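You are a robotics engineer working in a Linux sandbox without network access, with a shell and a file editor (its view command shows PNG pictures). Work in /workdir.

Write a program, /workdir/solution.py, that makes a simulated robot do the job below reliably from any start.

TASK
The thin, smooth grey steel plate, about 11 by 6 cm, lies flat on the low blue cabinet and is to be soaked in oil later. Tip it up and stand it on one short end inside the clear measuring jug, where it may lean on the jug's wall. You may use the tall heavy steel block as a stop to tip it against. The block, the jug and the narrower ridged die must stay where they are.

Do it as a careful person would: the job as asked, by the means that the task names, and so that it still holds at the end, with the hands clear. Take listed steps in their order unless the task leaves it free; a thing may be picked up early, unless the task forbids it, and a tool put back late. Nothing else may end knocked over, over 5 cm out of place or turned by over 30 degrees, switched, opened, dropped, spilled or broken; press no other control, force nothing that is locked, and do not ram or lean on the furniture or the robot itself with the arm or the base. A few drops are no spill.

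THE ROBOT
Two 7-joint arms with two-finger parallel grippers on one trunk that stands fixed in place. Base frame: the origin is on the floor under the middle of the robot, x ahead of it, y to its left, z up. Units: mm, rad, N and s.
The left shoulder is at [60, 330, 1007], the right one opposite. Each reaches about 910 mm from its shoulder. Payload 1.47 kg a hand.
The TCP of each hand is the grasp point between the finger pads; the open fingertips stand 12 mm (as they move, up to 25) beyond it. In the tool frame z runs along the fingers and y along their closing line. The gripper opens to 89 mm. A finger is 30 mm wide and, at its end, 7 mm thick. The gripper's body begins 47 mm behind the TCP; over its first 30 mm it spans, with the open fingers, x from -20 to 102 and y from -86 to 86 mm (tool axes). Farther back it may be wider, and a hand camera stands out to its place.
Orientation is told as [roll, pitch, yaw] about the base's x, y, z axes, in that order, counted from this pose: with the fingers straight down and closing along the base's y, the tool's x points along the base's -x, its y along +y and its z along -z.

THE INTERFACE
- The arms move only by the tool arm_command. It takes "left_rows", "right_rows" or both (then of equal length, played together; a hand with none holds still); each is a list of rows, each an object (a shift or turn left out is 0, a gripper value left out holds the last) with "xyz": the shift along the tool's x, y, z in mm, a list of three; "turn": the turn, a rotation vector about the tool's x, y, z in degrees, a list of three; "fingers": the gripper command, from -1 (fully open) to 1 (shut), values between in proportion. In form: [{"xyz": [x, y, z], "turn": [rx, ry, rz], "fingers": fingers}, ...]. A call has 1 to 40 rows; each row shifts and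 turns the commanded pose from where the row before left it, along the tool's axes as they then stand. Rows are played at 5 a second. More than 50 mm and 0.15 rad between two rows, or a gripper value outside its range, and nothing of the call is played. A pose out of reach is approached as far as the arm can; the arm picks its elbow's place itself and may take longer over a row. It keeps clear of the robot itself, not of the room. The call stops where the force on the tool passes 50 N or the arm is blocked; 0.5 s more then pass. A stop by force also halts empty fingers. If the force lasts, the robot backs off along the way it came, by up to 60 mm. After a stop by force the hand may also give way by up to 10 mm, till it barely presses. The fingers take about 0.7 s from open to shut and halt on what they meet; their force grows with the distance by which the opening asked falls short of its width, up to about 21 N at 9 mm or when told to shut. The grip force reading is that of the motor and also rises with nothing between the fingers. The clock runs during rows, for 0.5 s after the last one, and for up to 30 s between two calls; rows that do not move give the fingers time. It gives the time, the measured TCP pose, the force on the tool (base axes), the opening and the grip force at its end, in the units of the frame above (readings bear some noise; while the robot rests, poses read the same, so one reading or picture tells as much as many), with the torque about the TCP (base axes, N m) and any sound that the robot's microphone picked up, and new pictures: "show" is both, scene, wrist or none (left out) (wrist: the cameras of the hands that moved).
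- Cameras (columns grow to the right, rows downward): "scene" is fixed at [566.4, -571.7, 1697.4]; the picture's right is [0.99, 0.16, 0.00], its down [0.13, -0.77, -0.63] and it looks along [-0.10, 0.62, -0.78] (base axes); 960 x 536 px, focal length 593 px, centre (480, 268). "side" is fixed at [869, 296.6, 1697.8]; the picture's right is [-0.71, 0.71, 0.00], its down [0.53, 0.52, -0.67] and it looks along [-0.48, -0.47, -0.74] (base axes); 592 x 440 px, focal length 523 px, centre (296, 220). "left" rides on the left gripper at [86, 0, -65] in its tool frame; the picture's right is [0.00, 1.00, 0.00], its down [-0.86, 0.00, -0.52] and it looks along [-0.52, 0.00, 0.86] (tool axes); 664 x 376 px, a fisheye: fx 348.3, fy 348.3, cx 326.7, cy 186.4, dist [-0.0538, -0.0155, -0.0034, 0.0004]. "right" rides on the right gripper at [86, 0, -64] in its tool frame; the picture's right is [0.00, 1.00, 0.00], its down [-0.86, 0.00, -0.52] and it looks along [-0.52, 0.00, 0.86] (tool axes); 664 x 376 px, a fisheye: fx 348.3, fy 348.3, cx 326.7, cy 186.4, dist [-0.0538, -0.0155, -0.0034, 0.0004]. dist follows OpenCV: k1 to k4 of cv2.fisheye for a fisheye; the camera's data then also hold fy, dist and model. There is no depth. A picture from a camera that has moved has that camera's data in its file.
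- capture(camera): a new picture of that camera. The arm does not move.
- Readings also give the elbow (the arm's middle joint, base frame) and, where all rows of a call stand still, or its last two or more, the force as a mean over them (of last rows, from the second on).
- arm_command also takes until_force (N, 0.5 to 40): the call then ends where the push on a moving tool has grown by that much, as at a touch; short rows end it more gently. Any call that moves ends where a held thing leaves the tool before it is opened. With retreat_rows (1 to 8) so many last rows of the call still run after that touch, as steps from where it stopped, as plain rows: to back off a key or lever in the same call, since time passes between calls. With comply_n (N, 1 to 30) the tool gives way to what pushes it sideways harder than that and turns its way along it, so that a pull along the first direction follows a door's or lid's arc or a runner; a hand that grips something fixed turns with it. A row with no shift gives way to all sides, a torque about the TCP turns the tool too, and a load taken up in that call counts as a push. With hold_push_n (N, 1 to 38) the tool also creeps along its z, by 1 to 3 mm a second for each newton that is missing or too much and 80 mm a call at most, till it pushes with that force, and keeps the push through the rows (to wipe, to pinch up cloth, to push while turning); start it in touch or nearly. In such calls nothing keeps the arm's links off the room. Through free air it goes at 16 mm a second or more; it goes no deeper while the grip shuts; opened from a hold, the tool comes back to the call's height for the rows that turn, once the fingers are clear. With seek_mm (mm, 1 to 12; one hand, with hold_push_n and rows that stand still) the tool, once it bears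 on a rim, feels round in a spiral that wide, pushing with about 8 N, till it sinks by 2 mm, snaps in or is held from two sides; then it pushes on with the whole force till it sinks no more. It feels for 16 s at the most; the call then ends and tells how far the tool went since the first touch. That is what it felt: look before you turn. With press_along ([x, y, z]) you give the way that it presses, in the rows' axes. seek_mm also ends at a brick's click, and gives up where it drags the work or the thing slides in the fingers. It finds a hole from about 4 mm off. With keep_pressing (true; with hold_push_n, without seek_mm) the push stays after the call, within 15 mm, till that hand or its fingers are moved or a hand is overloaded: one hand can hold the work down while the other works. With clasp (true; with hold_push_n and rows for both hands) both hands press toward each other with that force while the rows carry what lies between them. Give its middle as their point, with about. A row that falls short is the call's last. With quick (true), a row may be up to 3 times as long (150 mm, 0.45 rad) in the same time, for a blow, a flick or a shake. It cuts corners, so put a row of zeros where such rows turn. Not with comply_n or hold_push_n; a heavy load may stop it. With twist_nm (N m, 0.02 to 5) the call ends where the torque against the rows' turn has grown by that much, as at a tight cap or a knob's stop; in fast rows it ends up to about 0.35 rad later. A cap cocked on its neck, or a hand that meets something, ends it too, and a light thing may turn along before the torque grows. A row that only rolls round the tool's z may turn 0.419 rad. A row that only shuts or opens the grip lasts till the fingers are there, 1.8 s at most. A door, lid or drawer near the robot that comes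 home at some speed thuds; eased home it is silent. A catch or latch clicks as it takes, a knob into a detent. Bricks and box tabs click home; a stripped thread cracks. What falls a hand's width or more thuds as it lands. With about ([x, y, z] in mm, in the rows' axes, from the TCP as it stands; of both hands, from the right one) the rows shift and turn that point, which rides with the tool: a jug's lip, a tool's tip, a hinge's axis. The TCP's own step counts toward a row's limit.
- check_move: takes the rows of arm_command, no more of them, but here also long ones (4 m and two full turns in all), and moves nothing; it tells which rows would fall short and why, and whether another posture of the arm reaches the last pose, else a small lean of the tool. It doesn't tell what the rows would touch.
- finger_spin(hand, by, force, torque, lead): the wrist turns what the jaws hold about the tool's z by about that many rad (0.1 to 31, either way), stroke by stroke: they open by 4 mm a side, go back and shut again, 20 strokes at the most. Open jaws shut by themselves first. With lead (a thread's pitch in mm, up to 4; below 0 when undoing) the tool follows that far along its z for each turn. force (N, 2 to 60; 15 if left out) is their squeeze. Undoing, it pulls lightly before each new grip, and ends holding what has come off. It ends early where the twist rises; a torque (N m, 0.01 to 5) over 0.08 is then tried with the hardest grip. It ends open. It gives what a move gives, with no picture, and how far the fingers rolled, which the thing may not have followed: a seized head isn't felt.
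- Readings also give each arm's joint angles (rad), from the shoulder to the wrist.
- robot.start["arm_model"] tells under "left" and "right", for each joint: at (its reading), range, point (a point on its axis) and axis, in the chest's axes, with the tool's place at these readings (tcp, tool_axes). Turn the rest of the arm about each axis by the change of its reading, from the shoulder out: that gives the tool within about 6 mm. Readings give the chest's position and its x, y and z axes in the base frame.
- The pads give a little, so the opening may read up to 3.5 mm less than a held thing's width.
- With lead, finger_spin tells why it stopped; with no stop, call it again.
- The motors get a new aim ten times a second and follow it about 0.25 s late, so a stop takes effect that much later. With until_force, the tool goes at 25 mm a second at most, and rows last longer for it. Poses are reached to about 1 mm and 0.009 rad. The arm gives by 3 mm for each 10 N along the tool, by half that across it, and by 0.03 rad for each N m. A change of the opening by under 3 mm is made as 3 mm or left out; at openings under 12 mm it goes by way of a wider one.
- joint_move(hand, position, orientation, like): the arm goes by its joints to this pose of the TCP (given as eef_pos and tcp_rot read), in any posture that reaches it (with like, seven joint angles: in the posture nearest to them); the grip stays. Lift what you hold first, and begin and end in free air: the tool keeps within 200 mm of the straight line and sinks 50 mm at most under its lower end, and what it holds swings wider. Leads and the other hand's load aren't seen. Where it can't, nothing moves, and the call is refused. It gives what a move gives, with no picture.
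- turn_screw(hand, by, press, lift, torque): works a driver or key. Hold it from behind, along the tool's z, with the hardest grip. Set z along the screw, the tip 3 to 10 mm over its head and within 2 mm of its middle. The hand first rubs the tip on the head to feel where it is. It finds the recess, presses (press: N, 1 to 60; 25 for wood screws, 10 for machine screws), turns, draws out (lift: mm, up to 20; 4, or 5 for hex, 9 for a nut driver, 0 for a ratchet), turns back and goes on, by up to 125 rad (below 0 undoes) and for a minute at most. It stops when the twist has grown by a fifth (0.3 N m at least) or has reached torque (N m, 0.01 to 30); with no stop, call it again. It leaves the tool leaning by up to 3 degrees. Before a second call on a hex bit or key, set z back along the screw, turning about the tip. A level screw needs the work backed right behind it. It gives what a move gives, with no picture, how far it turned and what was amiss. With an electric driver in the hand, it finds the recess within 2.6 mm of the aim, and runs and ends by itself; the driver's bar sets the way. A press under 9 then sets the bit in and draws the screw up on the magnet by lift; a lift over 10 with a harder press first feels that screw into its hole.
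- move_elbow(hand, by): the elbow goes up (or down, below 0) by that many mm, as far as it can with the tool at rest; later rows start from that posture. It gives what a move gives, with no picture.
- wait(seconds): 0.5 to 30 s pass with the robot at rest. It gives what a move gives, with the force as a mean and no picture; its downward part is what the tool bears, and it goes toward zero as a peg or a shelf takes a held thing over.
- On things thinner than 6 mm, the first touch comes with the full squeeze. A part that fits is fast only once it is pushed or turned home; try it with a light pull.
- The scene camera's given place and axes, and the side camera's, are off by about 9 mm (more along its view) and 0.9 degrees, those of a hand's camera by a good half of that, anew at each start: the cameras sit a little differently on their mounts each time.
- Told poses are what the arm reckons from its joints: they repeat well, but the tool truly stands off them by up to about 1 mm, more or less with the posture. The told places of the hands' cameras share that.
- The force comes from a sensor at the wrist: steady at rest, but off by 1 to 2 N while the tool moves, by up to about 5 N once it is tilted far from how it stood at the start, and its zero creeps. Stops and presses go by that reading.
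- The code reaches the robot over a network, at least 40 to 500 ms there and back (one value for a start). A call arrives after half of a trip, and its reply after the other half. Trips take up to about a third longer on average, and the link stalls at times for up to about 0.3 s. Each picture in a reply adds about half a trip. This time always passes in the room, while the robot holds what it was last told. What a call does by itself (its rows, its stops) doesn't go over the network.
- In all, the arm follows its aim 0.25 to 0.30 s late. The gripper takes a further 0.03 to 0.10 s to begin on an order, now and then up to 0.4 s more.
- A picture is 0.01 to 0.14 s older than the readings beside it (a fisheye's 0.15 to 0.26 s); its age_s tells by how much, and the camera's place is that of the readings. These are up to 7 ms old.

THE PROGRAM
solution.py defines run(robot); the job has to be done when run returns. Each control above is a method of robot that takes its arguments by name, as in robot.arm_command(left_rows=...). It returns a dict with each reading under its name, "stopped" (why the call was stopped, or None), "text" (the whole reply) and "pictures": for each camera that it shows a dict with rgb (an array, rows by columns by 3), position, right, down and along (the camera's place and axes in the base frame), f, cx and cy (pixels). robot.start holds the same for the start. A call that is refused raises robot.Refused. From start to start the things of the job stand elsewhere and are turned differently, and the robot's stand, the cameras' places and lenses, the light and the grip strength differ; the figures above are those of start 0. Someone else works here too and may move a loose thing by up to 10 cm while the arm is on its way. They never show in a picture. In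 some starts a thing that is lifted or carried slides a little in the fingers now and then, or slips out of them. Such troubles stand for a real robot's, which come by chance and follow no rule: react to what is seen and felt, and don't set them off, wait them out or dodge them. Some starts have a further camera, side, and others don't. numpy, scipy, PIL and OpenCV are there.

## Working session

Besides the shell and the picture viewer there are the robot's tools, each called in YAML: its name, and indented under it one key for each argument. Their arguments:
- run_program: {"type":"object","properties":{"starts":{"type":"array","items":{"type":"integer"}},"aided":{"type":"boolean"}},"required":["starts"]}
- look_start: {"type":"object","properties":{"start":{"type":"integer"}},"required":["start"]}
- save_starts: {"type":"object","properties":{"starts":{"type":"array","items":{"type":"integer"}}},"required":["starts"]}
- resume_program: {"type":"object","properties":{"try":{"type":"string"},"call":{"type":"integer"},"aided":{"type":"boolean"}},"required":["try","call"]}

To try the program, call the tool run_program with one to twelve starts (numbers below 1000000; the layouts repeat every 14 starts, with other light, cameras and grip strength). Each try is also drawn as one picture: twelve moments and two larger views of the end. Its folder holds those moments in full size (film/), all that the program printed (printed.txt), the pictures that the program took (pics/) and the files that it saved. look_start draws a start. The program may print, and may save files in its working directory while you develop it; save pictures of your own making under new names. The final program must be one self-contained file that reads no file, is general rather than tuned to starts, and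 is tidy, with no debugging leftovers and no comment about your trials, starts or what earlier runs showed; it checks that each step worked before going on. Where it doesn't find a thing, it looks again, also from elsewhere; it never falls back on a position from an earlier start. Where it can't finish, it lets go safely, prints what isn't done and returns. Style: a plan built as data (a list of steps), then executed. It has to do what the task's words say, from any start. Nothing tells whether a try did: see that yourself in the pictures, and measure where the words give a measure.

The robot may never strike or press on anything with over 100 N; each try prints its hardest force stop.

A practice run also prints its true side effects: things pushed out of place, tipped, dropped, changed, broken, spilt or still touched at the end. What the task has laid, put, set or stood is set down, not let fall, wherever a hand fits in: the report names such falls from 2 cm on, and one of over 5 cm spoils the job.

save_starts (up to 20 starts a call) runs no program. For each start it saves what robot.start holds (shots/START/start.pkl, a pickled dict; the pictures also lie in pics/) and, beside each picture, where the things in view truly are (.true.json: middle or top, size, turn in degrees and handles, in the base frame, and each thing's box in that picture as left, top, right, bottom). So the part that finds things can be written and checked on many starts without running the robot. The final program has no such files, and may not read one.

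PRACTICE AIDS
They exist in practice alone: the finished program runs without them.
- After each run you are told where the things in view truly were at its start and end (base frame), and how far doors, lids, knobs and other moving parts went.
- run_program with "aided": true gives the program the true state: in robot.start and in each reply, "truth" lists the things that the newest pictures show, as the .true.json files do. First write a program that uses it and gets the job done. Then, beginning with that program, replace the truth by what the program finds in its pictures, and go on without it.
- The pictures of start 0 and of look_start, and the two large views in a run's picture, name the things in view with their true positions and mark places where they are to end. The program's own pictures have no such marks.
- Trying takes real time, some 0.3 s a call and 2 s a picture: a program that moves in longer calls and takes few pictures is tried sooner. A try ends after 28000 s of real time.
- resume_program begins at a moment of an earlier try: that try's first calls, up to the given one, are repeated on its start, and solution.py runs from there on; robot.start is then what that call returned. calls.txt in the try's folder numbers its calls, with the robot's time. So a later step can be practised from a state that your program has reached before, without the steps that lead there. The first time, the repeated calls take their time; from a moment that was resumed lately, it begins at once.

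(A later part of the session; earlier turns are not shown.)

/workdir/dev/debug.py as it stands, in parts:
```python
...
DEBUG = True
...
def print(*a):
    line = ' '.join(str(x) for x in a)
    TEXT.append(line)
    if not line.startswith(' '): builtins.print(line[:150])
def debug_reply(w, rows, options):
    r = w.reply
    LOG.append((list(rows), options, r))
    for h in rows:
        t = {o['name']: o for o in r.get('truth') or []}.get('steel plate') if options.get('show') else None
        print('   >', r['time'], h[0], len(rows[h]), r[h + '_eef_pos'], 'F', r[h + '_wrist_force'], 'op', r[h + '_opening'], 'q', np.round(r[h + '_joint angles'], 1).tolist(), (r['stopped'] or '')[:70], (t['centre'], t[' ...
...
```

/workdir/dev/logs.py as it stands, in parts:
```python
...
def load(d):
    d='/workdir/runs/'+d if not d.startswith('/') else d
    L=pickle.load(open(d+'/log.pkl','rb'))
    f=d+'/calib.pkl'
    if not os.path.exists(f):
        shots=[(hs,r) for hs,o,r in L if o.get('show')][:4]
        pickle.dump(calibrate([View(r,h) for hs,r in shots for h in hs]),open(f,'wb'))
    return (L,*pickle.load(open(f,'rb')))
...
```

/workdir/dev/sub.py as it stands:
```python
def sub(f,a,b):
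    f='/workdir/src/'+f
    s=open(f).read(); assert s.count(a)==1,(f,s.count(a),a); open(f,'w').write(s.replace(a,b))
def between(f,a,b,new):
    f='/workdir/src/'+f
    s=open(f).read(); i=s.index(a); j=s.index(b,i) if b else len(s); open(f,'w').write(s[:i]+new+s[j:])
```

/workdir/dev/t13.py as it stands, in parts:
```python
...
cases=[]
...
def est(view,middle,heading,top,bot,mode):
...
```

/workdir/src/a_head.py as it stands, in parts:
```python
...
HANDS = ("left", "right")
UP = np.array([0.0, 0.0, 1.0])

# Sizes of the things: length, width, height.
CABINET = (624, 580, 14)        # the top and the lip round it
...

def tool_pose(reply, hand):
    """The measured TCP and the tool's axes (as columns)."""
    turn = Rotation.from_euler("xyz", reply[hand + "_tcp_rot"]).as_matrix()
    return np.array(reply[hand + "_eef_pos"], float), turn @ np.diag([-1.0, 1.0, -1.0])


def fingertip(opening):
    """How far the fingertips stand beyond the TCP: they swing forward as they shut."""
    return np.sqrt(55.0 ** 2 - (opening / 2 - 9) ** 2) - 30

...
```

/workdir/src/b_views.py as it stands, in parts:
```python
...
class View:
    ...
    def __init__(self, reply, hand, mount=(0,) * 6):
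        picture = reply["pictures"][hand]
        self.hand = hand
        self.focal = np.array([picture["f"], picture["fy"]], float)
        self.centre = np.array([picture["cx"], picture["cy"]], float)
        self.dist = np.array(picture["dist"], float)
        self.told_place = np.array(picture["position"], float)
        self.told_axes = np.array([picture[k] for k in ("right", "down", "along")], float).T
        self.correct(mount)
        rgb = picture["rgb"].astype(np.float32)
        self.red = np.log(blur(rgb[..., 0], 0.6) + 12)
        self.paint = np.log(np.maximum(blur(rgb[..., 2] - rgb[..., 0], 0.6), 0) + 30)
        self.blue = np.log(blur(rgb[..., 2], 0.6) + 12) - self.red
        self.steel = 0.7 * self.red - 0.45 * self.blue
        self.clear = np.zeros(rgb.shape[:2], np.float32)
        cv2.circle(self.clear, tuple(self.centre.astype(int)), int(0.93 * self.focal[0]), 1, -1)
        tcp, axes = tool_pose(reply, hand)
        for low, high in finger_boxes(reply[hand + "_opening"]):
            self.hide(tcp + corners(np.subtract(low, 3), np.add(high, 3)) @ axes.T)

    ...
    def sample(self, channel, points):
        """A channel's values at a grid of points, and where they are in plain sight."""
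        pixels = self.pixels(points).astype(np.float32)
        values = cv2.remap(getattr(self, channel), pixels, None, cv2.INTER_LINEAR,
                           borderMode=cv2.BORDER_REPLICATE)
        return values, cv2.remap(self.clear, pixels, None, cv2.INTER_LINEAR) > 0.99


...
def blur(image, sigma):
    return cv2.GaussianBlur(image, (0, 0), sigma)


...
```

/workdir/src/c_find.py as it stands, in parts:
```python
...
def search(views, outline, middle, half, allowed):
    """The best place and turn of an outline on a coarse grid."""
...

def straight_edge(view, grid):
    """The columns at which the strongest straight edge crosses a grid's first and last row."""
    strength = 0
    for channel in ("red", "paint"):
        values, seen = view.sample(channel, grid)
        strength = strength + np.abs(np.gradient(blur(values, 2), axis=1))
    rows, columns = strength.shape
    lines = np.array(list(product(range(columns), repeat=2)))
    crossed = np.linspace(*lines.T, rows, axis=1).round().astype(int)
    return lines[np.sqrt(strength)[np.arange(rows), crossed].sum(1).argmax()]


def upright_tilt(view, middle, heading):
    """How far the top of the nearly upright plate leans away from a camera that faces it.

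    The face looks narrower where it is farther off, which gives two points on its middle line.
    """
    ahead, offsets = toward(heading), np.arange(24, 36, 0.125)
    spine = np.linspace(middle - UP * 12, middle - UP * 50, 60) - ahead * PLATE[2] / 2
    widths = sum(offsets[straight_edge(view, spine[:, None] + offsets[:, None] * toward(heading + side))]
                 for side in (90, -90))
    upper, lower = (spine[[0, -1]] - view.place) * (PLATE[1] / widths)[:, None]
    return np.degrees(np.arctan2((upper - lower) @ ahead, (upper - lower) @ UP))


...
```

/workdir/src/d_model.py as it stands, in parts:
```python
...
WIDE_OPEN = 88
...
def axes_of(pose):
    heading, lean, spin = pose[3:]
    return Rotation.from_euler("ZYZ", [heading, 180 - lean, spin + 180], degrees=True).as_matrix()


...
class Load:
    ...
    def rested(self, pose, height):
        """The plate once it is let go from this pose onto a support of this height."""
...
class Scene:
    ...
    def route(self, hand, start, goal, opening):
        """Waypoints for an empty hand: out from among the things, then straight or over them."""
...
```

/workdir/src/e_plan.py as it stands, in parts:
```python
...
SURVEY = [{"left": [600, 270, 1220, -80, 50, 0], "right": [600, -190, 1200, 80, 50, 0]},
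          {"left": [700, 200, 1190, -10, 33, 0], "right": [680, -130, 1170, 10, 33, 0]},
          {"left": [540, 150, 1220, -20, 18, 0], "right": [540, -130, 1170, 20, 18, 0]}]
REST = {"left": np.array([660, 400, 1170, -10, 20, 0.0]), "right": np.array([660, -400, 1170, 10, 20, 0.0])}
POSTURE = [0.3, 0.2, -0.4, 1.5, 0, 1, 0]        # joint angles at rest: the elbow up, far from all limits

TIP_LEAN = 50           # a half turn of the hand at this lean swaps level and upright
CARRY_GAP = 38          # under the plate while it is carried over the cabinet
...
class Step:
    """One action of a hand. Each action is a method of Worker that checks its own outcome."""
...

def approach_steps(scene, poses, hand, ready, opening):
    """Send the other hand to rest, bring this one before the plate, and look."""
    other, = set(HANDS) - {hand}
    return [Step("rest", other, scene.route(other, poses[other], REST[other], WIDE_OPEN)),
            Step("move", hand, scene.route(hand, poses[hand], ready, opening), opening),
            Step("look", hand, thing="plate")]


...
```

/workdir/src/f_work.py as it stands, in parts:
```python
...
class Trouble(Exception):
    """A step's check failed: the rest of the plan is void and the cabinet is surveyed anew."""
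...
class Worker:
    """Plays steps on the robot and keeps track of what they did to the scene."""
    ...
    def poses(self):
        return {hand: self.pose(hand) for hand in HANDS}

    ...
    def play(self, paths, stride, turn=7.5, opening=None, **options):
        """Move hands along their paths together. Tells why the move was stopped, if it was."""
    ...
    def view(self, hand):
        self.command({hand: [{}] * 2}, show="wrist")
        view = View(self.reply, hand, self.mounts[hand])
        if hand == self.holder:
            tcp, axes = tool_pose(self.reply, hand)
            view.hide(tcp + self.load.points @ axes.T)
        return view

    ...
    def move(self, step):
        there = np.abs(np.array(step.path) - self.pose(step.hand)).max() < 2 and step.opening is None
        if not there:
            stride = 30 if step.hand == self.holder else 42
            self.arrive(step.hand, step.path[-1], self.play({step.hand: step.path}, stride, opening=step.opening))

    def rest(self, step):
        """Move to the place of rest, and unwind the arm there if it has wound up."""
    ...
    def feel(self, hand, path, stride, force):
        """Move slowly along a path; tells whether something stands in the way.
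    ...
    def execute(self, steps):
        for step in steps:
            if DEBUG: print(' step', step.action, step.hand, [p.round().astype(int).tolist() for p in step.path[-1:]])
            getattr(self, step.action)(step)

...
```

```bash
cd /workdir && cat src/f_work.py
```

```text
# ---------------------------------------------------------------- doing

class Trouble(Exception):
    """A step's check failed: the rest of the plan is void and the cabinet is surveyed anew."""


class Changed(Trouble):
    """A thing was seen somewhere else than planned for; planning anew is enough."""


class Worker:
    """Plays steps on the robot and keeps track of what they did to the scene."""

    def __init__(self, robot):
        self.robot, self.reply = robot, robot.start
        chest, axes = np.array(robot.start["chest position"]), np.array(robot.start["chest axes"])
        self.scene = Scene({hand: chest + robot.start["arm_model"][hand]["point"][0] @ axes for hand in HANDS})
        self.aims = {hand: np.array(SURVEY[0][hand], float) for hand in HANDS}
        self.first_views = [View(robot.start, hand) for hand in HANDS]
        self.mounts = self.height = None
        self.holder = self.load = self.tare = None
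        self.trail = []                     # the poses passed since the plate was gripped

    # ---- moving

    def pose(self, hand):
        """The measured pose, its angles wound like those last aimed at."""
        tcp, axes = tool_pose(self.reply, hand)
        aim = self.aims[hand]
        lean = np.degrees(np.arccos(np.clip(-axes[2, 2], -1, 1)))
        heading = aim[3] + wrap(bearing(axes[:, 2]) - aim[3]) * (lean > 3)
        spin = bearing(axes[:, 0] @ axes_of([0, 0, 0, heading, lean, 0]))
        return np.array([*tcp, heading, lean, aim[5] + wrap(spin - aim[5])])

    def poses(self):
        return {hand: self.pose(hand) for hand in HANDS}

    def rows(self, hand, poses):
        (tcp, axes), rows = tool_pose(self.reply, hand), []
        for pose in poses:
            turn = Rotation.from_matrix(axes.T @ axes_of(pose)).as_rotvec(degrees=True)
            rows.append({"xyz": ((pose[:3] - tcp) @ axes).tolist(), "turn": turn.tolist()})
            tcp, axes = pose[:3], axes_of(pose)
        return rows

    def command(self, rows, **options):
        self.reply = self.robot.arm_command(**{hand + "_rows": part for hand, part in rows.items()}, **options)
        if DEBUG: debug_reply(self, rows, options)

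    def play(self, paths, stride, turn=7.5, opening=None, **options):
        """Move hands along their paths together. Tells why the move was stopped, if it was."""
        tracks = {hand: densify([self.pose(hand), *path], stride, turn) for hand, path in paths.items()}
        for first in range(0, max(map(len, tracks.values())), 38):
            parts = {hand: track[first:first + 38] or track[-1:] for hand, track in tracks.items()}
            count = max(map(len, parts.values())) + (0 if options else 2)
            rows = {hand: (self.rows(hand, part) + [{}] * count)[:count] for hand, part in parts.items()}
            if opening is not None:
                rows = {hand: [{**row, "fingers": 1 - opening / 44} for row in part] for hand, part in rows.items()}
            self.command(rows, **options)
            for hand, part in parts.items():
                self.note_progress(hand, part)
            if self.load and self.reply[self.holder + "_opening"] < self.load.width - 6:
                self.holder = self.load = None
                raise Trouble("the plate slipped out of the fingers")
            if self.reply["stopped"]:
                return self.reply["stopped"]
        return None

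    def note_progress(self, hand, poses):
        """Remember how far along these poses the hand got."""
        tcp, axes = tool_pose(self.reply, hand)
        gaps = [np.linalg.norm(pose[:3] - tcp) + 50 * np.linalg.norm(axes_of(pose) - axes) for pose in poses]
        passed = poses[:np.argmin(gaps) + 1]
        self.aims[hand] = passed[-1]
        if hand == self.holder:
            self.trail += passed

    def arrive(self, hand, goal, stopped):
        tcp, axes = tool_pose(self.reply, hand)
        if stopped or np.linalg.norm(tcp - goal[:3]) > 6 or np.linalg.norm(axes - axes_of(goal)) > 0.06:
            raise Trouble(f"the {hand} hand did not arrive: {stopped or 'it fell short'}")

    def playable(self, steps):
        """Whether the arm that handles the plate can follow the whole plan."""
        hand = steps[-1].hand
        path = [self.pose(hand)] + [pose for step in steps if step.hand == hand for pose in step.path]
        reply = self.robot.check_move(**{hand + "_rows": self.rows(hand, densify(path, 400, 45))[:40]})
        if DEBUG: print('  check', reply["text"][:200])
        return "fall short" not in reply["text"]

    def view(self, hand):
        self.command({hand: [{}] * 2}, show="wrist")
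        view = View(self.reply, hand, self.mounts[hand])
        if hand == self.holder:
            tcp, axes = tool_pose(self.reply, hand)
            view.hide(tcp + self.load.points @ axes.T)
        return view

    # ---- the actions that steps name

    def move(self, step):
        there = np.abs(np.array(step.path) - self.pose(step.hand)).max() < 2 and step.opening is None
        if not there:
            stride = 30 if step.hand == self.holder else 42
            self.arrive(step.hand, step.path[-1], self.play({step.hand: step.path}, stride, opening=step.opening))

    def rest(self, step):
        """Move to the place of rest, and unwind the arm there if it has wound up."""
        self.move(step)
        hand = step.hand
        if np.abs(np.subtract(self.reply[hand + "_joint angles"], POSTURE)).max() > 0.4:
            with suppress(self.robot.Refused):
                self.reply = self.robot.joint_move(hand=hand, position=self.reply[hand + "_eef_pos"],
                                                   orientation=self.reply[hand + "_tcp_rot"], like=POSTURE)
                if DEBUG: debug_reply(self, {hand: []}, {})

    def feel(self, hand, path, stride, force):
        """Move slowly along a path; tells whether something stands in the way.

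        A plate that slides in the fingers jerks them too, so a touch has to be felt twice.
        """
        touched = np.full(3, np.inf)
        for _ in range(6):
            if not self.play({hand: path}, stride, until_force=force):
                return False
            before, touched = touched, self.pose(hand)[:3]
            if np.linalg.norm(touched - before) < 2:
                break
        return True

    def creep(self, step):
        """Move slowly where nothing should be touched."""
        touch = self.feel(step.hand, step.path, 10, 5)
        self.arrive(step.hand, step.path[-1], touch and "it touched something")

    def look(self, step):
        """Check that the step's thing is where the plan has it, and that no other is seen elsewhere."""
        view, changes = self.view(step.hand), []
        for name, thing in self.scene.things.items():
            if name == "bin" or (name == "plate" and self.load):
                continue
            least, tolerance = (SURE, 3) if name == step.thing else (0.8, 10)
            seen = find_again(view, thing, least)
            if seen is None and name == step.thing:
                raise Trouble(f"the {name} is no longer in sight")
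            if seen and displacement(thing, seen) > tolerance:
                self.scene.things[name] = seen
                changes.append(f"the {name} is {displacement(thing, seen):.0f} mm from where it was taken to be")
        if changes:
            raise Changed("; ".join(changes))

    def follow(self, step):
        """See where the step's thing has come to be."""
        seen = find_again(self.view(step.hand), self.scene.things[step.thing])
        if seen is None:
            raise Trouble(f"the {step.thing} is not in sight where it was left")
        self.scene.things[step.thing] = seen

    def grip(self, step):
        pose = self.pose(step.hand)
        load = Load.gripped(self.scene.things["plate"], pose)
        self.tare = self.reply[step.hand + "_wrist_force"][2]
        self.command({step.hand: [{"fingers": 1}]})
        opening = self.reply[step.hand + "_opening"]
        if not -4 < opening - load.width < 2.5:
            self.command({step.hand: [{"fingers": 1 - min(load.width + 30, WIDE_OPEN) / 44}]})
            raise Trouble(f"the fingers shut to {opening:.0f} mm, not to {load.width} mm")
        self.holder, self.load, self.trail = step.hand, load, [pose]

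    def lift(self, step):
        self.arrive(step.hand, step.path[-1], self.play({step.hand: step.path}, 12))
        weight = self.tare - self.reply[step.hand + "_wrist_force"][2]
        if not 0.5 < weight / PLATE_WEIGHT < 2:
            raise Trouble(f"the hand bears {weight:.1f} N, which is not the plate's weight")

    def set_down(self, step):
        """Lower the plate until its support bears it."""
        if not self.feel(step.hand, [shifted(step.path[-1], -UP * 7)], 4, 3.5):
            raise Trouble("the plate found no support where it was lowered")

    def lower(self, step):
        """Lower the plate as far as the hand fits in; a touch may end that sooner."""
        self.feel(step.hand, step.path, 4, 3.5)

    def let_go(self, step):
        self.command({step.hand: [{"fingers": 1 - step.opening / 44}]})
        if self.reply[step.hand + "_opening"] < self.load.width + 4:
            raise Trouble("the fingers did not open")
        self.scene.things["plate"] = self.load.rested(self.pose(step.hand), step.height)
        self.holder = self.load = None

    def rake(self, step):
        self.arrive(step.hand, step.path[-1], self.play({step.hand: step.path}, 10, until_force=25))

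    # ---- the job

    def execute(self, steps):
        for step in steps:
            if DEBUG: print(' step', step.action, step.hand, [p.round().astype(int).tolist() for p in step.path[-1:]])
            getattr(self, step.action)(step)

    def withdraw(self):
        """Put a held plate back the way it came, and take both hands clear."""
        if self.load:
            hand, home = self.holder, self.trail[0]
            back = [pose for pose in self.trail[::-1] if pose[2] > home[2] + 25] or [self.pose(hand)]
            self.execute([Step("move", hand, back),
                          Step("set_down", hand, [home]),
                          Step("let_go", hand, opening=min(self.load.width + 30, WIDE_OPEN), height=self.height)])
        if self.scene.things:
            self.execute([Step("rest", hand, self.scene.route(hand, pose, REST[hand], WIDE_OPEN))
                          for hand, pose in self.poses().items()])

    def survey(self):
        """Find everything afresh; if something is missing, look once more from other places."""
        self.withdraw()
        views, self.first_views = self.first_views, []
        for shift in ([0, 0, 0], [-50, 0, -60]):
            for station in SURVEY:
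                goals = {hand: shifted(np.array(pose, float), shift) for hand, pose in station.items()}
                stopped = self.play({hand: [goal] for hand, goal in goals.items()}, 42, opening=WIDE_OPEN)
                for hand, goal in goals.items():
                    self.arrive(hand, goal, stopped)
                self.command({hand: [{}] * 2 for hand in HANDS}, show="wrist")
                views += [View(self.reply, hand, self.mounts[hand] if self.mounts else (0,) * 6) for hand in HANDS]
            if self.mounts is None:
                self.mounts, self.height = calibrate(views) or (None, None)
            cabinet, things = find_all(views, self.height) if self.mounts else (None, {})
            missing = sorted({"plate", "jug", "block", "die"} - set(things))
            if not missing:
                break
            views = views if self.mounts is None else []
        if {"plate", "jug"} & set(missing):
            raise Trouble("not found: " + ", ".join(missing))
        self.scene.cabinet, self.scene.things = cabinet, things
        self.withdraw()

    def plan(self):
        """The steps of the next stage."""
        scene, poses = self.scene, self.poses()
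        if self.load:
            steps = jug_steps(scene, self.holder, self.load, poses[self.holder])
            choices = [steps] if steps else []
        else:
            choices = plans(scene, poses)
        for steps in choices:
            if self.playable(steps):
                return steps
        raise Trouble("no way was found to go on from here")


def displacement(before, after):
    """How far a thing has moved; a box's turn counts by the way that its ends went."""
    turn = 0 if before.size == JUG else np.radians(wrap(after.yaw - before.yaw, 180))
    return max(np.linalg.norm(after.foot - before.foot), abs(turn) * 100)


def run(robot):
    worker = Worker(robot)
    surveyed, troubles, done = False, 0, False
    for _ in range(40):
        try:
            if not surveyed:
                worker.survey()
                surveyed = True
            done = worker.load is None and worker.scene.plate_in_jug()
            if done or troubles > 7:
                break
            worker.execute(worker.plan())
        except Changed as change:
            print(f"Planning anew: {change}.")
        except (Trouble, robot.Refused) as trouble:
            print(f"Looking again: {trouble}.")
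            surveyed, troubles = False, troubles + 1
            if troubles > 7:
                break
    try:
        worker.withdraw()
    except (Trouble, robot.Refused) as trouble:
        print(f"The hands could not be taken clear: {trouble}.")
    print("The plate stands in the jug." if done else "Not done: the plate does not stand in the jug.")
```

```bash
cd /workdir && ls runs | tail -12 && cat runs/011_start32/printed.txt | head -30; cat runs/011_start32/debug.txt | head -50; cat dev/debug.py dev/x_peek.py dev/sub.py
```

```text
010_start29
010_start30
010_start7
010_start8
011_start24
011_start25
011_start31
011_start32
011_start33
011_start34
011_start5
011_start7
Looking again: the left hand did not arrive: it fell short.
Looking again: the left hand did not arrive: it fell short.
Looking again: the left hand did not arrive: it fell short.
Looking again: the left hand did not arrive: it fell short.
Looking again: the left hand did not arrive: it fell short.
Looking again: the left hand did not arrive: it fell short.
Looking again: the left hand did not arrive: it fell short.
Looking again: the left hand did not arrive: it fell short.
Not done: the plate does not stand in the jug.
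   > 3.1 l 17 [481.6, 227.3, 1232.0] F [0.1, 0.0, -0.1] op 88.9 q [0.5, -0.2, -0.5, 1.5, 0.4, 1.6, -2.1]   
   > 3.1 r 17 [436.9, -359.2, 1229.8] F [0.3, 0.0, 0.0] op 88.9 q [-2.5, -1.0, 0.7, 1.4, 1.3, 2.7, 3.1]   
Looking again: the left hand did not arrive: it fell short.
   > 4.7 l 10 [498.4, 234.0, 1229.9] F [0.0, -0.1, -0.2] op 88.9 q [0.5, -0.1, -0.5, 1.5, 0.4, 1.6, -2.0]   
   > 4.7 r 10 [437.1, -359.1, 1229.7] F [0.3, 0.1, 0.1] op 88.9 q [-2.5, -1.0, 0.7, 1.4, 1.3, 2.7, 3.1]   
Looking again: the left hand did not arrive: it fell short.
   > 5.6 l 10 [515.4, 240.3, 1228.0] F [0.1, 0.1, 0.0] op 88.9 q [0.5, -0.1, -0.6, 1.5, 0.5, 1.6, -2.0]   
   > 5.6 r 10 [437.4, -359.1, 1230.1] F [0.2, -0.1, 0.2] op 88.9 q [-2.5, -1.0, 0.7, 1.4, 1.3, 2.7, 3.1]   
Looking again: the left hand did not arrive: it fell short.
   > 6.5 l 10 [532.4, 246.5, 1226.4] F [0.2, 0.2, 0.0] op 88.9 q [0.5, -0.0, -0.6, 1.5, 0.6, 1.6, -1.9]   
   > 6.5 r 10 [437.5, -358.9, 1230.1] F [0.3, 0.1, 0.2] op 88.9 q [-2.5, -1.0, 0.7, 1.4, 1.3, 2.7, 3.1]   
Looking again: the left hand did not arrive: it fell short.
   > 7.4 l 10 [549.0, 252.0, 1224.8] F [0.2, -0.3, -0.2] op 88.9 q [0.4, 0.0, -0.6, 1.4, 0.7, 1.7, -1.9]   
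   > 7.4 r 10 [437.6, -359.1, 1230.0] F [0.2, -0.1, -0.6] op 88.9 q [-2.5, -1.0, 0.7, 1.4, 1.3, 2.7, 3.1]   
Looking again: the left hand did not arrive: it fell short.
   > 8.3 l 10 [565.8, 257.4, 1224.5] F [-0.2, 0.0, 0.1] op 88.9 q [0.4, 0.1, -0.6, 1.4, 0.8, 1.7, -1.8]   
   > 8.3 r 10 [437.3, -359.1, 1230.2] F [-0.2, -0.2, 0.2] op 88.9 q [-2.5, -1.0, 0.7, 1.4, 1.3, 2.7, 3.1]   
Looking again: the left hand did not arrive: it fell short.
   > 9.1 l 10 [577.7, 261.9, 1222.1] F [0.2, 0.0, -0.2] op 88.9 q [0.4, 0.1, -0.7, 1.4, 0.9, 1.7, -1.7]   
   > 9.1 r 10 [437.5, -359.0, 1230.1] F [0.1, 0.0, 0.2] op 88.9 q [-2.5, -1.0, 0.7, 1.4, 1.3, 2.7, 3.1]   
Looking again: the left hand did not arrive: it fell short.
   > 10.0 l 10 [588.3, 266.0, 1220.8] F [-0.1, 0.0, 0.0] op 88.9 q [0.3, 0.2, -0.7, 1.3, 1.0, 1.7, -1.7]   
   > 10.0 r 10 [437.5, -359.1, 1230.1] F [0.2, -0.1, 0.1] op 88.9 q [-2.5, -1.0, 0.7, 1.4, 1.3, 2.7, 3.1]   
Looking again: the left hand did not arrive: it fell short.
Not done: the plate does not stand in the jug.

import pickle, time, builtins
DEBUG = True
LOG, TEXT = [], []
def print(*a):
    line = ' '.join(str(x) for x in a)
    TEXT.append(line)
    if not line.startswith(' '): builtins.print(line[:150])
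def debug_reply(w, rows, options):
    r = w.reply
    LOG.append((list(rows), options, r))
    for h in rows:
        t = {o['name']: o for o in r.get('truth') or []}.get('steel plate') if options.get('show') else None
        print('   >', r['time'], h[0], len(rows[h]), r[h + '_eef_pos'], 'F', r[h + '_wrist_force'], 'op', r[h + '_opening'], 'q', np.round(r[h + '_joint angles'], 1).tolist(), (r['stopped'] or '')[:70], (t['centre'], t['yaw'], t['tilt']) if t else '', [l for l in r['text'].split('\n') if 'sound' in l or 'hear' in l] or '')
_run = run
def run(robot):
    LOG.clear(); TEXT.clear(); LOG.append((['left', 'right'], {'show': 'start'}, robot.start))
    try:
        _run(robot)
    finally:
        pickle.dump(LOG, open('log.pkl', 'wb'))
        open('debug.txt', 'w').write('\n'.join(TEXT) + '\n')
_let_go = Worker.let_go
def let_go(self, step):
    self.view(step.hand)
    _let_go(self, step)
Worker.let_go = let_go
_set_down = Worker.set_down
def set_down(self, step):
    self.view(step.hand)
    _set_down(self, step)
Worker.set_down = set_down
def sub(f,a,b):
    f='/workdir/src/'+f
    s=open(f).read(); assert s.count(a)==1,(f,s.count(a),a); open(f,'w').write(s.replace(a,b))
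def between(f,a,b,new):
    f='/workdir/src/'+f
    s=open(f).read(); i=s.index(a); j=s.index(b,i) if b else len(s); open(f,'w').write(s[:i]+new+s[j:])
```

```bash
cd /workdir && ls shots | tr '\n' ' '; cat > dev/startposes.py <<'E'
import pickle,glob,numpy as np,re
seen={}
for f in glob.glob('shots/*/start.pkl'):
    seen[int(f.split('/')[1])]=pickle.load(open(f,'rb'))
for f in glob.glob('runs/0*_start*/log.pkl'):
    s=int(re.search(r'start(\d+)',f).group(1))
    if s not in seen and int(f.split('/')[1][:3])>=9: seen[s]=pickle.load(open(f,'rb'))[0][2]
for s in sorted(seen):
    r=seen[s]
    print(s,*[f"{np.round(r[h+'_eef_pos']).astype(int).tolist()} {np.round(r[h+'_tcp_rot'],1).tolist()} {np.round(r[h+'_joint angles'],1).tolist()}".replace(' ','') for h in ('left','right')], np.round(r['chest position']).tolist())
E
python3 dev/startposes.py; python3 -c "
import pickle;r=pickle.load(open('/workdir/shots/0/start.pkl','rb'));print(r['arm_model']['left']['range'],r['arm_model']['right']['range'])"
```

```text
0 1 10 11 12 13 14 15 16 17 18 19 2 3 4 5 6 7 8 9 0 [308,92,1284][0.0,-0.0,0.0][0.6,-0.2,0.2,1.3,0.0,2.0,-2.4] [276,-161,1284][0.0,0.0,0.0][0.9,-0.4,-0.1,1.5,-0.1,2.1,-2.4] [-0.0, 0.0, 1007.0]
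1 [348,180,1233][-0.0,0.0,0.0][1.4,-0.5,-0.6,1.6,-0.3,1.9,-2.3] [377,-107,1217][0.0,0.0,0.0][0.8,-0.2,-0.1,1.5,-0.0,1.8,-2.5] [0.0, -0.0, 1007.0]
2 [353,168,1259][0.0,-0.0,0.0][1.3,-0.3,-0.5,1.4,-0.2,2.0,-2.4] [299,-114,1301][-0.0,0.0,-0.0][0.7,-0.2,0.0,1.2,0.0,2.1,-2.4] [0.0, -0.0, 1007.0]
3 [302,107,1303][0.0,0.0,0.0][0.6,-0.2,0.1,1.2,0.0,2.1,-2.4] [348,-180,1274][0.0,-0.0,0.0][1.2,-0.3,-0.5,1.4,-0.2,2.0,-2.5] [0.0, 0.0, 1007.0]
4 [274,166,1289][0.0,0.0,0.0][1.0,-0.4,-0.2,1.4,-0.1,2.1,-2.4] [374,-118,1176][0.0,0.0,-0.0][1.0,-0.3,-0.3,1.7,-0.1,1.7,-2.5] [-0.0, 0.0, 1007.0]
5 [298,117,1261][0.0,0.0,0.0][0.8,-0.3,-0.0,1.5,-0.0,2.0,-2.4] [322,-222,1236][-0.0,0.0,0.0][1.1,-0.6,-0.4,1.7,-0.2,2.0,-2.4] [-0.0, -0.0, 1007.0]
6 [352,172,1226][0.0,0.0,0.0][1.4,-0.4,-0.6,1.6,-0.2,1.9,-2.4] [340,-194,1237][0.0,0.0,-0.0][1.2,-0.5,-0.5,1.6,-0.2,1.9,-2.4] [-0.0, 0.0, 1007.0]
7 [373,119,1228][0.0,0.0,0.0][0.9,-0.2,-0.2,1.5,-0.1,1.9,-2.5] [345,-184,1256][0.0,0.0,0.0][1.2,-0.4,-0.5,1.5,-0.2,2.0,-2.4] [-0.0, -0.0, 1007.0]
8 [372,121,1245][0.0,0.0,0.0][0.9,-0.2,-0.2,1.4,-0.0,1.9,-2.5] [292,-130,1292][0.0,0.0,0.0][0.8,-0.3,-0.1,1.3,-0.0,2.1,-2.4] [0.0, -0.0, 1007.0]
9 [289,138,1292][-0.0,0.0,0.0][0.8,-0.3,-0.0,1.4,-0.0,2.1,-2.4] [368,-135,1203][0.0,0.0,0.0][1.1,-0.3,-0.4,1.6,-0.1,1.8,-2.5] [0.0, -0.0, 1007.0]
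10 [285,146,1292][0.0,0.0,0.0][0.9,-0.3,-0.1,1.4,-0.0,2.1,-2.4] [363,-146,1210][0.0,0.0,-0.0][1.1,-0.3,-0.4,1.6,-0.1,1.8,-2.4] [-0.0, -0.0, 1007.0]
11 [342,191,1207][0.0,0.0,0.0][1.2,-0.5,-0.5,1.7,-0.2,1.9,-2.4] [368,-134,1224][-0.0,0.0,0.0][1.1,-0.3,-0.4,1.5,-0.1,1.9,-2.5] [0.0, -0.0, 1007.0]
12 [278,159,1297][-0.0,0.0,-0.0][0.9,-0.4,-0.1,1.4,-0.0,2.1,-2.4] [306,-97,1284][0.0,-0.0,-0.0][0.7,-0.2,0.1,1.3,0.0,2.0,-2.4] [-0.0, -0.0, 1007.0]
13 [372,122,1176][0.0,0.0,0.0][0.8,-0.3,-0.1,1.7,-0.0,1.7,-2.5] [362,-149,1210][0.0,0.0,0.0][1.1,-0.3,-0.4,1.6,-0.1,1.8,-2.4] [0.0, -0.0, 1007.0]
14 [308,89,1249][0.0,0.0,0.0][0.7,-0.3,0.1,1.5,0.0,1.9,-2.4] [333,-205,1203][0.0,0.0,0.0][1.2,-0.6,-0.5,1.8,-0.2,1.9,-2.4] [-0.0, -0.0, 1007.0]
15 [282,151,1294][-0.0,0.0,-0.0][0.9,-0.3,-0.1,1.4,-0.1,2.1,-2.4] [366,-139,1218][0.0,0.0,0.0][1.1,-0.3,-0.4,1.6,-0.1,1.8,-2.5] [0.0, -0.0, 1007.0]
16 [343,189,1259][0.0,0.0,0.0][0.9,-0.4,-0.3,1.5,-0.1,2.0,-2.5] [309,-84,1275][0.0,0.0,0.0][0.7,-0.2,0.1,1.3,0.0,2.0,-2.4] [-0.0, 0.0, 1007.0]
17 [368,132,1207][0.0,0.0,0.0][1.0,-0.3,-0.3,1.6,-0.1,1.8,-2.5] [332,-208,1284][0.0,0.0,0.0][1.3,-0.4,-0.5,1.4,-0.2,2.1,-2.4] [-0.0, -0.0, 1007.0]
18 [293,129,1299][0.0,0.0,0.0][0.8,-0.3,-0.0,1.3,-0.0,2.1,-2.4] [367,-136,1220][0.0,0.0,0.0][1.1,-0.3,-0.4,1.6,-0.1,1.8,-2.5] [-0.0, 0.0, 1007.0]
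19 [363,149,1203][0.0,0.0,0.0][0.9,-0.3,-0.3,1.7,-0.1,1.8,-2.5] [344,-186,1204][0.0,0.0,0.0][1.1,-0.5,-0.4,1.8,-0.2,1.8,-2.4] [0.0, 0.0, 1007.0]
24 [340,194,1261][0.0,0.0,-0.0][0.8,-0.4,-0.2,1.5,-0.1,2.0,-2.6] [302,-104,1268][-0.0,0.0,0.0][0.7,-0.3,0.0,1.4,0.0,2.0,-2.4] [-0.0, -0.0, 1007.0]
25 [332,207,1242][0.0,-0.0,-0.0][1.0,-0.5,-0.3,1.6,-0.2,2.0,-2.5] [371,-124,1244][0.0,0.0,0.0][0.8,-0.2,-0.2,1.4,-0.0,1.9,-2.5] [-0.0, -0.0, 1007.0]
26 [363,145,1254][-0.0,-0.0,-0.0][0.8,-0.2,-0.2,1.4,-0.0,1.9,-2.6] [377,-105,1216][0.0,0.0,0.0][0.8,-0.2,-0.1,1.5,-0.0,1.8,-2.5] [0.0, -0.0, 1007.0]
27 [293,130,1300][0.0,0.0,0.0][0.7,-0.3,-0.0,1.3,-0.0,2.1,-2.4] [302,-106,1292][0.0,0.0,0.0][0.7,-0.2,0.1,1.3,0.0,2.1,-2.4] [0.0, 0.0, 1007.0]
28 [310,83,1283][0.0,0.0,0.0][0.7,-0.2,0.1,1.3,0.0,2.0,-2.4] [328,-215,1262][0.0,-0.0,0.0][1.3,-0.5,-0.5,1.5,-0.3,2.0,-2.4] [0.0, 0.0, 1007.0]
29 [357,159,1204][-0.0,0.0,-0.0][0.9,-0.4,-0.3,1.7,-0.1,1.8,-2.5] [301,-111,1298][0.0,0.0,0.0][0.7,-0.2,0.0,1.2,0.0,2.1,-2.4] [-0.0, 0.0, 1007.0]
30 [318,227,1271][0.0,0.0,0.0][1.3,-0.5,-0.5,1.5,-0.3,2.1,-2.4] [368,-135,1207][0.0,0.0,0.0][1.0,-0.3,-0.4,1.6,-0.1,1.8,-2.5] [0.0, -0.0, 1007.0]
31 [365,141,1209][0.0,0.0,-0.0][1.1,-0.3,-0.4,1.6,-0.1,1.8,-2.5] [293,-130,1267][0.0,0.0,-0.0][0.8,-0.3,-0.0,1.5,-0.0,2.0,-2.4] [0.0, -0.0, 1007.0]
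32 [347,181,1245][0.0,0.0,0.0][0.8,-0.3,-0.2,1.6,-0.1,1.9,-2.6] [286,-518,1258][0.0,0.0,0.0][-0.8,-0.4,0.1,1.6,0.0,2.0,2.4] [0.0, 0.0, 1007.0]
33 [372,121,1199][0.0,0.0,0.0][1.0,-0.3,-0.4,1.6,-0.1,1.8,-2.5] [334,-204,1235][-0.0,0.0,0.0][1.2,-0.5,-0.5,1.6,-0.2,2.0,-2.4] [0.0, -0.0, 1007.0]
34 [355,166,1217][0.0,-0.0,0.0][0.9,-0.4,-0.3,1.7,-0.1,1.8,-2.5] [342,-190,1210][0.0,-0.0,0.0][1.2,-0.5,-0.4,1.7,-0.2,1.9,-2.4] [0.0, 0.0, 1007.0]
[[-3.05433, 3.05433], [-2.02458, 2.05949], [-3.05433, 3.05433], [-0.05236, 3.15905], [-3.05433, 3.05433], [-1.65806, 3.10669], [-3.05433, 3.05433]] [[-3.05433, 3.05433], [-2.02458, 2.05949], [-3.05433, 3.05433], [-0.05236, 3.15905], [-3.05433, 3.05433], [-1.65806, 3.10669], [-3.05433, 3.05433]]
```

```bash
cd /workdir && cat dev/t13.py dev/logs.py dev/letgo.py; python3 dev/t13.py 011 2>&1 | tail -20
```

```text
exec(open('/workdir/dev/logs.py').read())
cases=[]
for d in sorted(sum([glob.glob('/workdir/runs/'+p+'*') for p in sys.argv[1:]],[])):
    if len(pickle.load(open(d+'/log.pkl','rb')))<20: continue
    L,M,hgt=load(d)
    for hs,o,r in L:
        h=hs[0]; T={t['name']:t for t in r.get('truth') or []}.get('steel plate')
        tcp,A=tool_pose(r,h)
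        if T and o.get('show') and r[h+'_grip_force']>8 and r[h+'_opening']>50 and A[2,0]<0:
            v=View(r,h,M[h]); hd=bearing(A[:,2]); mid=tcp+21*toward(hd)-6.3*UP
            v.grey=np.log(blur(r['pictures'][h]['rgb'].astype(np.float32).mean(2),0.6)+12)
            cases.append((d[14:],v,mid,hd,90-T['tilt']))
def est(view,middle,heading,top,bot,mode):
    ahead, offsets = toward(heading), np.arange(24, 36, 0.125)
    spine = np.linspace(middle + UP * top, middle + UP * bot, 60) - ahead * PLATE[2] / 2
    w=0
    for side in (90,-90):
        grid=spine[:, None] + offsets[:, None] * toward(heading + side)
        g=lambda c,s=2:np.gradient(blur(view.sample(c,grid)[0],s),axis=1)
        if mode=='abs': s=np.sqrt(np.abs(g('red'))+np.abs(g('paint')))
        if mode=='grey': s=np.sqrt(np.abs(g('grey')))
        if mode=='valley': s=np.gradient(g('grey',3),axis=1); s=np.sign(s)*np.sqrt(np.abs(s))
        if mode=='valleyr': s=np.gradient(g('red',3),axis=1); s=np.sign(s)*np.sqrt(np.abs(s))
        if mode=='inner': s=-g('red'); s=np.sign(s)*np.sqrt(np.abs(s))
        if mode=='first':
            s=np.abs(g('red'))+np.abs(g('paint')); s=s/np.hypot(s,0.004); s=np.gradient(blur(s,2),axis=1)
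        lines = np.array(list(product(range(s.shape[1]), repeat=2)))
        crossed = np.linspace(*lines.T, len(s), axis=1).round().astype(int)
        w=w+offsets[lines[s[np.arange(len(s)), crossed].sum(1).argmax()]]
    upper, lower = (spine[[0, -1]] - view.place) * (PLATE[1] / w)[:, None]
    return np.degrees(np.arctan2((upper - lower) @ ahead, (upper - lower) @ UP))
print('true'.ljust(18),np.array([c[4] for c in cases],float))
for top,bot in ((-12,-50),(22,-50)):
    for mode in ('abs','grey','valley','valleyr','inner','first'):
        E=np.array([[est(v,mid+s*toward(hd)+u*UP,hd,top,bot,mode) for s,u in ((0,0),(5,3),(-5,-3))] for _,v,mid,hd,_ in cases])
        print((str(top)+' '+mode).ljust(18),E[:,0].round(1),'spread %.1f'%np.ptp(E,axis=1).max())
import pickle,sys,glob,re,os
exec(open('/workdir/solution.py').read())
import builtins; print=builtins.print
DEBUG=False
def load(d):
    d='/workdir/runs/'+d if not d.startswith('/') else d
    L=pickle.load(open(d+'/log.pkl','rb'))
    f=d+'/calib.pkl'
    if not os.path.exists(f):
        shots=[(hs,r) for hs,o,r in L if o.get('show')][:4]
        pickle.dump(calibrate([View(r,h) for hs,r in shots for h in hs]),open(f,'wb'))
    return (L,*pickle.load(open(f,'rb')))
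def true_plate(r,hgt):
    T={t['name']:t for t in r.get('truth') or []}.get('steel plate')
    if not T: return None
    size=PLATE if T['tilt']<10 else PLATE_ON_END
    if T['centre'][2]>905: return None
    return Thing(np.array([*T['centre'][:2],hgt+T['centre'][2]-size[2]/2-840]),T['yaw']+(0 if size==PLATE else 90),size)
import sys,glob,pickle,numpy as np
for d in sorted(sum([glob.glob('/workdir/runs/'+p+'*') for p in sys.argv[1:]],[])):
    L=pickle.load(open(d+'/log.pkl','rb'))
    idx=[i for i,(hs,o,r) in enumerate(L) if o.get('until_force')==3.5]
    if not idx: continue
    i=idx[-1]; h=L[i][0][0]; g=lambda k,n:np.array(L[k][2][h+'_'+n])
    lean=np.degrees(np.hypot(*g(i,'tcp_rot')[:2]))
    print(d[14:],h[0],'lean %.0f'%lean,'z',g(i,'eef_pos')[2],g(i+1,'eef_pos')[2],'F set',(g(i,'wrist_force')-g(i+3,'wrist_force')).round(1),'F open',(g(i+1,'wrist_force')-g(i+3,'wrist_force')).round(1),'M',(g(i+1,'moment')-g(i+3,'moment')).round(2),'op',g(i+1,'opening'),g(i+3,'opening'))
true               [0. 1. 0. 0. 4. 3. 1. 1. 0. 0. 1. 1. 0. 0.]
-12 abs            [-1.5 -2.3  1.6  0.8  2.   3.6 -1.6 -3.5 -0.7 -1.   2.9  1.2  0.4  0.4] spread 3.9
-12 grey           [2.3 2.3 2.1 0.8 5.6 3.6 0.8 2.4 3.2 7.7 3.7 3.7 0.8 1.1] spread 4.5
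-12 valley         [1.2 2.3 1.7 0.4 5.7 4.9 1.6 1.6 2.8 3.1 3.8 4.2 1.5 1.2] spread 1.7
-12 valleyr        [  1.5   2.3   3.4 -10.    6.1   4.5   2.    4.1   2.8   3.5   4.2   5.
   1.5   1.9] spread 12.3
-12 inner          [ 1.9  4.4 -1.8  2.3  7.1  6.3  2.1  2.9  3.9  3.9  6.   5.1  2.8  4.2] spread 11.5
-12 first          [ 1.2  1.2  7.3 -0.9  2.1 -0.4  4.3  3.9 -2.2  2.2  2.6  1.7 -1.2 -3.5] spread 7.2
22 abs             [ 1.2  1.8  2.6  3.5  3.4  2.9  0.6  0.4 -1.4  0.   3.9  3.9  1.   2. ] spread 3.6
22 grey            [ 3.1  4.3  3.1  2.8  6.2  3.1  4.9  4.4 -1.3  1.8  4.6  4.8  1.4  2. ] spread 3.2
22 valley          [ 1.8  2.7 -6.5 -7.1  5.6  5.2  3.2  3.  -6.5  1.3  3.1  3.7  1.   1.2] spread 6.7
22 valleyr         [ 2.9  3.3 -6.5 -8.   6.3  5.2  3.2  3.6 -6.1  1.3  3.7  4.8  1.   1.2] spread 3.7
22 inner           [2.6 2.2 4.9 1.7 5.9 5.1 4.6 4.1 2.8 3.8 3.5 4.7 3.7 0.6] spread 21.8
22 first           [ 0.   0.5  6.1  0.2  0.5  0.7  2.5  2.5 -0.2  0.   1.6  0.7 -0.9  0.2] spread 7.4
```

```bash
cd /workdir && cat > dev/t14.py <<'E'
src=open('/workdir/dev/t13.py').read().split("def est(")[0]
exec(src)
tiles=[]
for n,v,mid,hd,t in cases[::2][:6]:
    im=np.exp(v.grey)-12
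    tiles.append(np.clip(im/np.percentile(im,99)*255,0,255).astype(np.uint8))
cv2.imwrite('/workdir/dev/v.png',np.vstack([np.hstack(tiles[i:i+2]) for i in (0,2,4)]))
E
python3 dev/t14.py 011
```

```text
(no output)
```

View /workdir/dev/v.png

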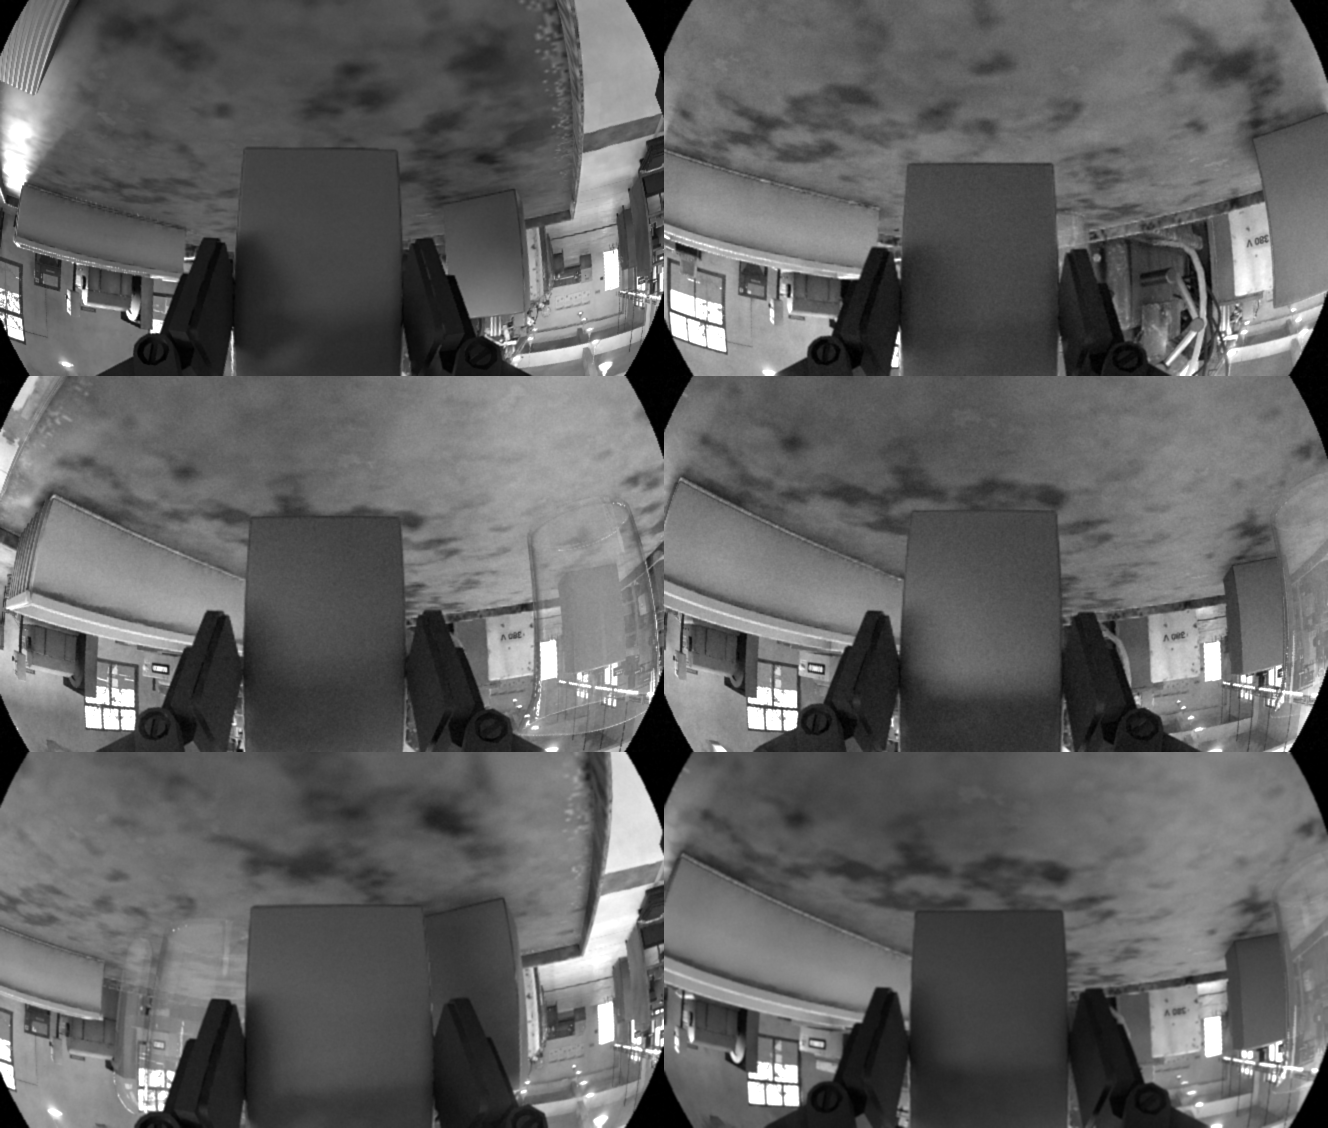

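```bash
cd /workdir && cat > /tmp/e.py <<'E'
exec(open('/workdir/dev/sub.py').read())
between('f_work.py','    def rest(self, step):','    def feel(','''    def rest(self, step):
        """Leave the things by the step's path. High above them, go by the joints: that unwinds the arm."""
        hand, goal = step.hand, REST[step.hand]
        if self.pose(hand)[2] < FREE_AIR:
            self.play({hand: step.path}, 42)
        if self.pose(hand)[2] < FREE_AIR:
            raise Trouble(f"the {hand} hand did not get clear of the things")
        if np.abs(np.subtract(self.reply[hand + "_joint angles"], POSTURE)).max() > 0.4:
            with suppress(self.robot.Refused):
                self.reply = self.robot.joint_move(hand=hand, position=goal[:3].tolist(),
                                                   orientation=roll_pitch_yaw(axes_of(goal)), like=POSTURE)
                self.aims[hand] = goal
                if DEBUG: debug_reply(self, {hand: []}, {})
        self.move(replace(step, path=[goal]))

''')
sub('f_work.py','''        if self.scene.things:
            self.execute([Step("rest", hand, self.scene.route(hand, pose, REST[hand], WIDE_OPEN))
                          for hand, pose in self.poses().items()])
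''','''        self.execute([rest_step(self.scene, hand, pose) for hand, pose in self.poses().items()])
''')
sub('f_work.py','{hand: np.array(SURVEY[0][hand], float) for hand in HANDS}','dict(REST)')
sub('e_plan.py','''def approach_steps(''','''def rest_step(scene, hand, pose):
    goal = REST[hand]
    return Step("rest", hand, scene.route(hand, pose, goal, WIDE_OPEN) if scene.things else [goal])


def approach_steps(''')
sub('e_plan.py','Step("rest", other, scene.route(other, poses[other], REST[other], WIDE_OPEN))','rest_step(scene, other, poses[other])')
sub('e_plan.py','''far from all limits
''','''far from all limits
FREE_AIR = 1090                                 # above this height a hand may swing freely
''')
sub('a_head.py','''def tool_pose(reply, hand):
    """The measured TCP and the tool's axes (as columns)."""
    turn = Rotation.from_euler("xyz", reply[hand + "_tcp_rot"]).as_matrix()
    return np.array(reply[hand + "_eef_pos"], float), turn @ np.diag([-1.0, 1.0, -1.0])
''','''def tool_pose(reply, hand):
    """The measured TCP and the tool's axes (as columns)."""
    turn = Rotation.from_euler("xyz", reply[hand + "_tcp_rot"]).as_matrix()
    return np.array(reply[hand + "_eef_pos"], float), turn @ FINGERS_DOWN


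def roll_pitch_yaw(axes):
    return Rotation.from_matrix(axes @ FINGERS_DOWN).as_euler("xyz").tolist()
''')
sub('a_head.py','''UP = np.array([0.0, 0.0, 1.0])
''','''UP = np.array([0.0, 0.0, 1.0])
FINGERS_DOWN = np.diag([-1.0, 1.0, -1.0])       # the tool's axes where roll, pitch and yaw are zero
''')
sub('b_views.py','''        self.red = np.log(''','''        self.grey = np.log(blur(rgb.mean(2), 0.6) + 12)
        self.red = np.log(''')
between('c_find.py','def straight_edge(','def upright_tilt(','''def dark_line(view, grid):
    """The columns at which the clearest dark straight line crosses a grid's first and last row."""
    values, _ = view.sample("grey", grid)
    dip = np.gradient(np.gradient(blur(values, 3), axis=1), axis=1)
    rows, columns = dip.shape
    lines = np.array(list(product(range(columns), repeat=2)))
    crossed = np.linspace(*lines.T, rows, axis=1).round().astype(int)
    return lines[np.cbrt(dip)[np.arange(rows), crossed].sum(1).argmax()]


''')
sub('c_find.py','offsets[straight_edge(','offsets[dark_line(')
E
python3 /tmp/e.py && cat > dev/x_peek.py <<'E'
_let_go = Worker.let_go
def let_go(self, step):
    v = self.view(step.hand)
    pose = self.pose(step.hand)
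    if self.load.width == 60 and abs(pose[5]) > 90:
        mid = self.load.rested(pose, self.height).middle
        t = {o['name']: o for o in self.reply.get('truth') or []}.get('steel plate')
        print('  TILT', upright_tilt(v, mid, pose[3]).round(1), t and 90 - t['tilt'])
    _let_go(self, step)
Worker.let_go = let_go
E
dev/build.sh debug dev/x_peek.py
```

```text
1198 solution.py
```

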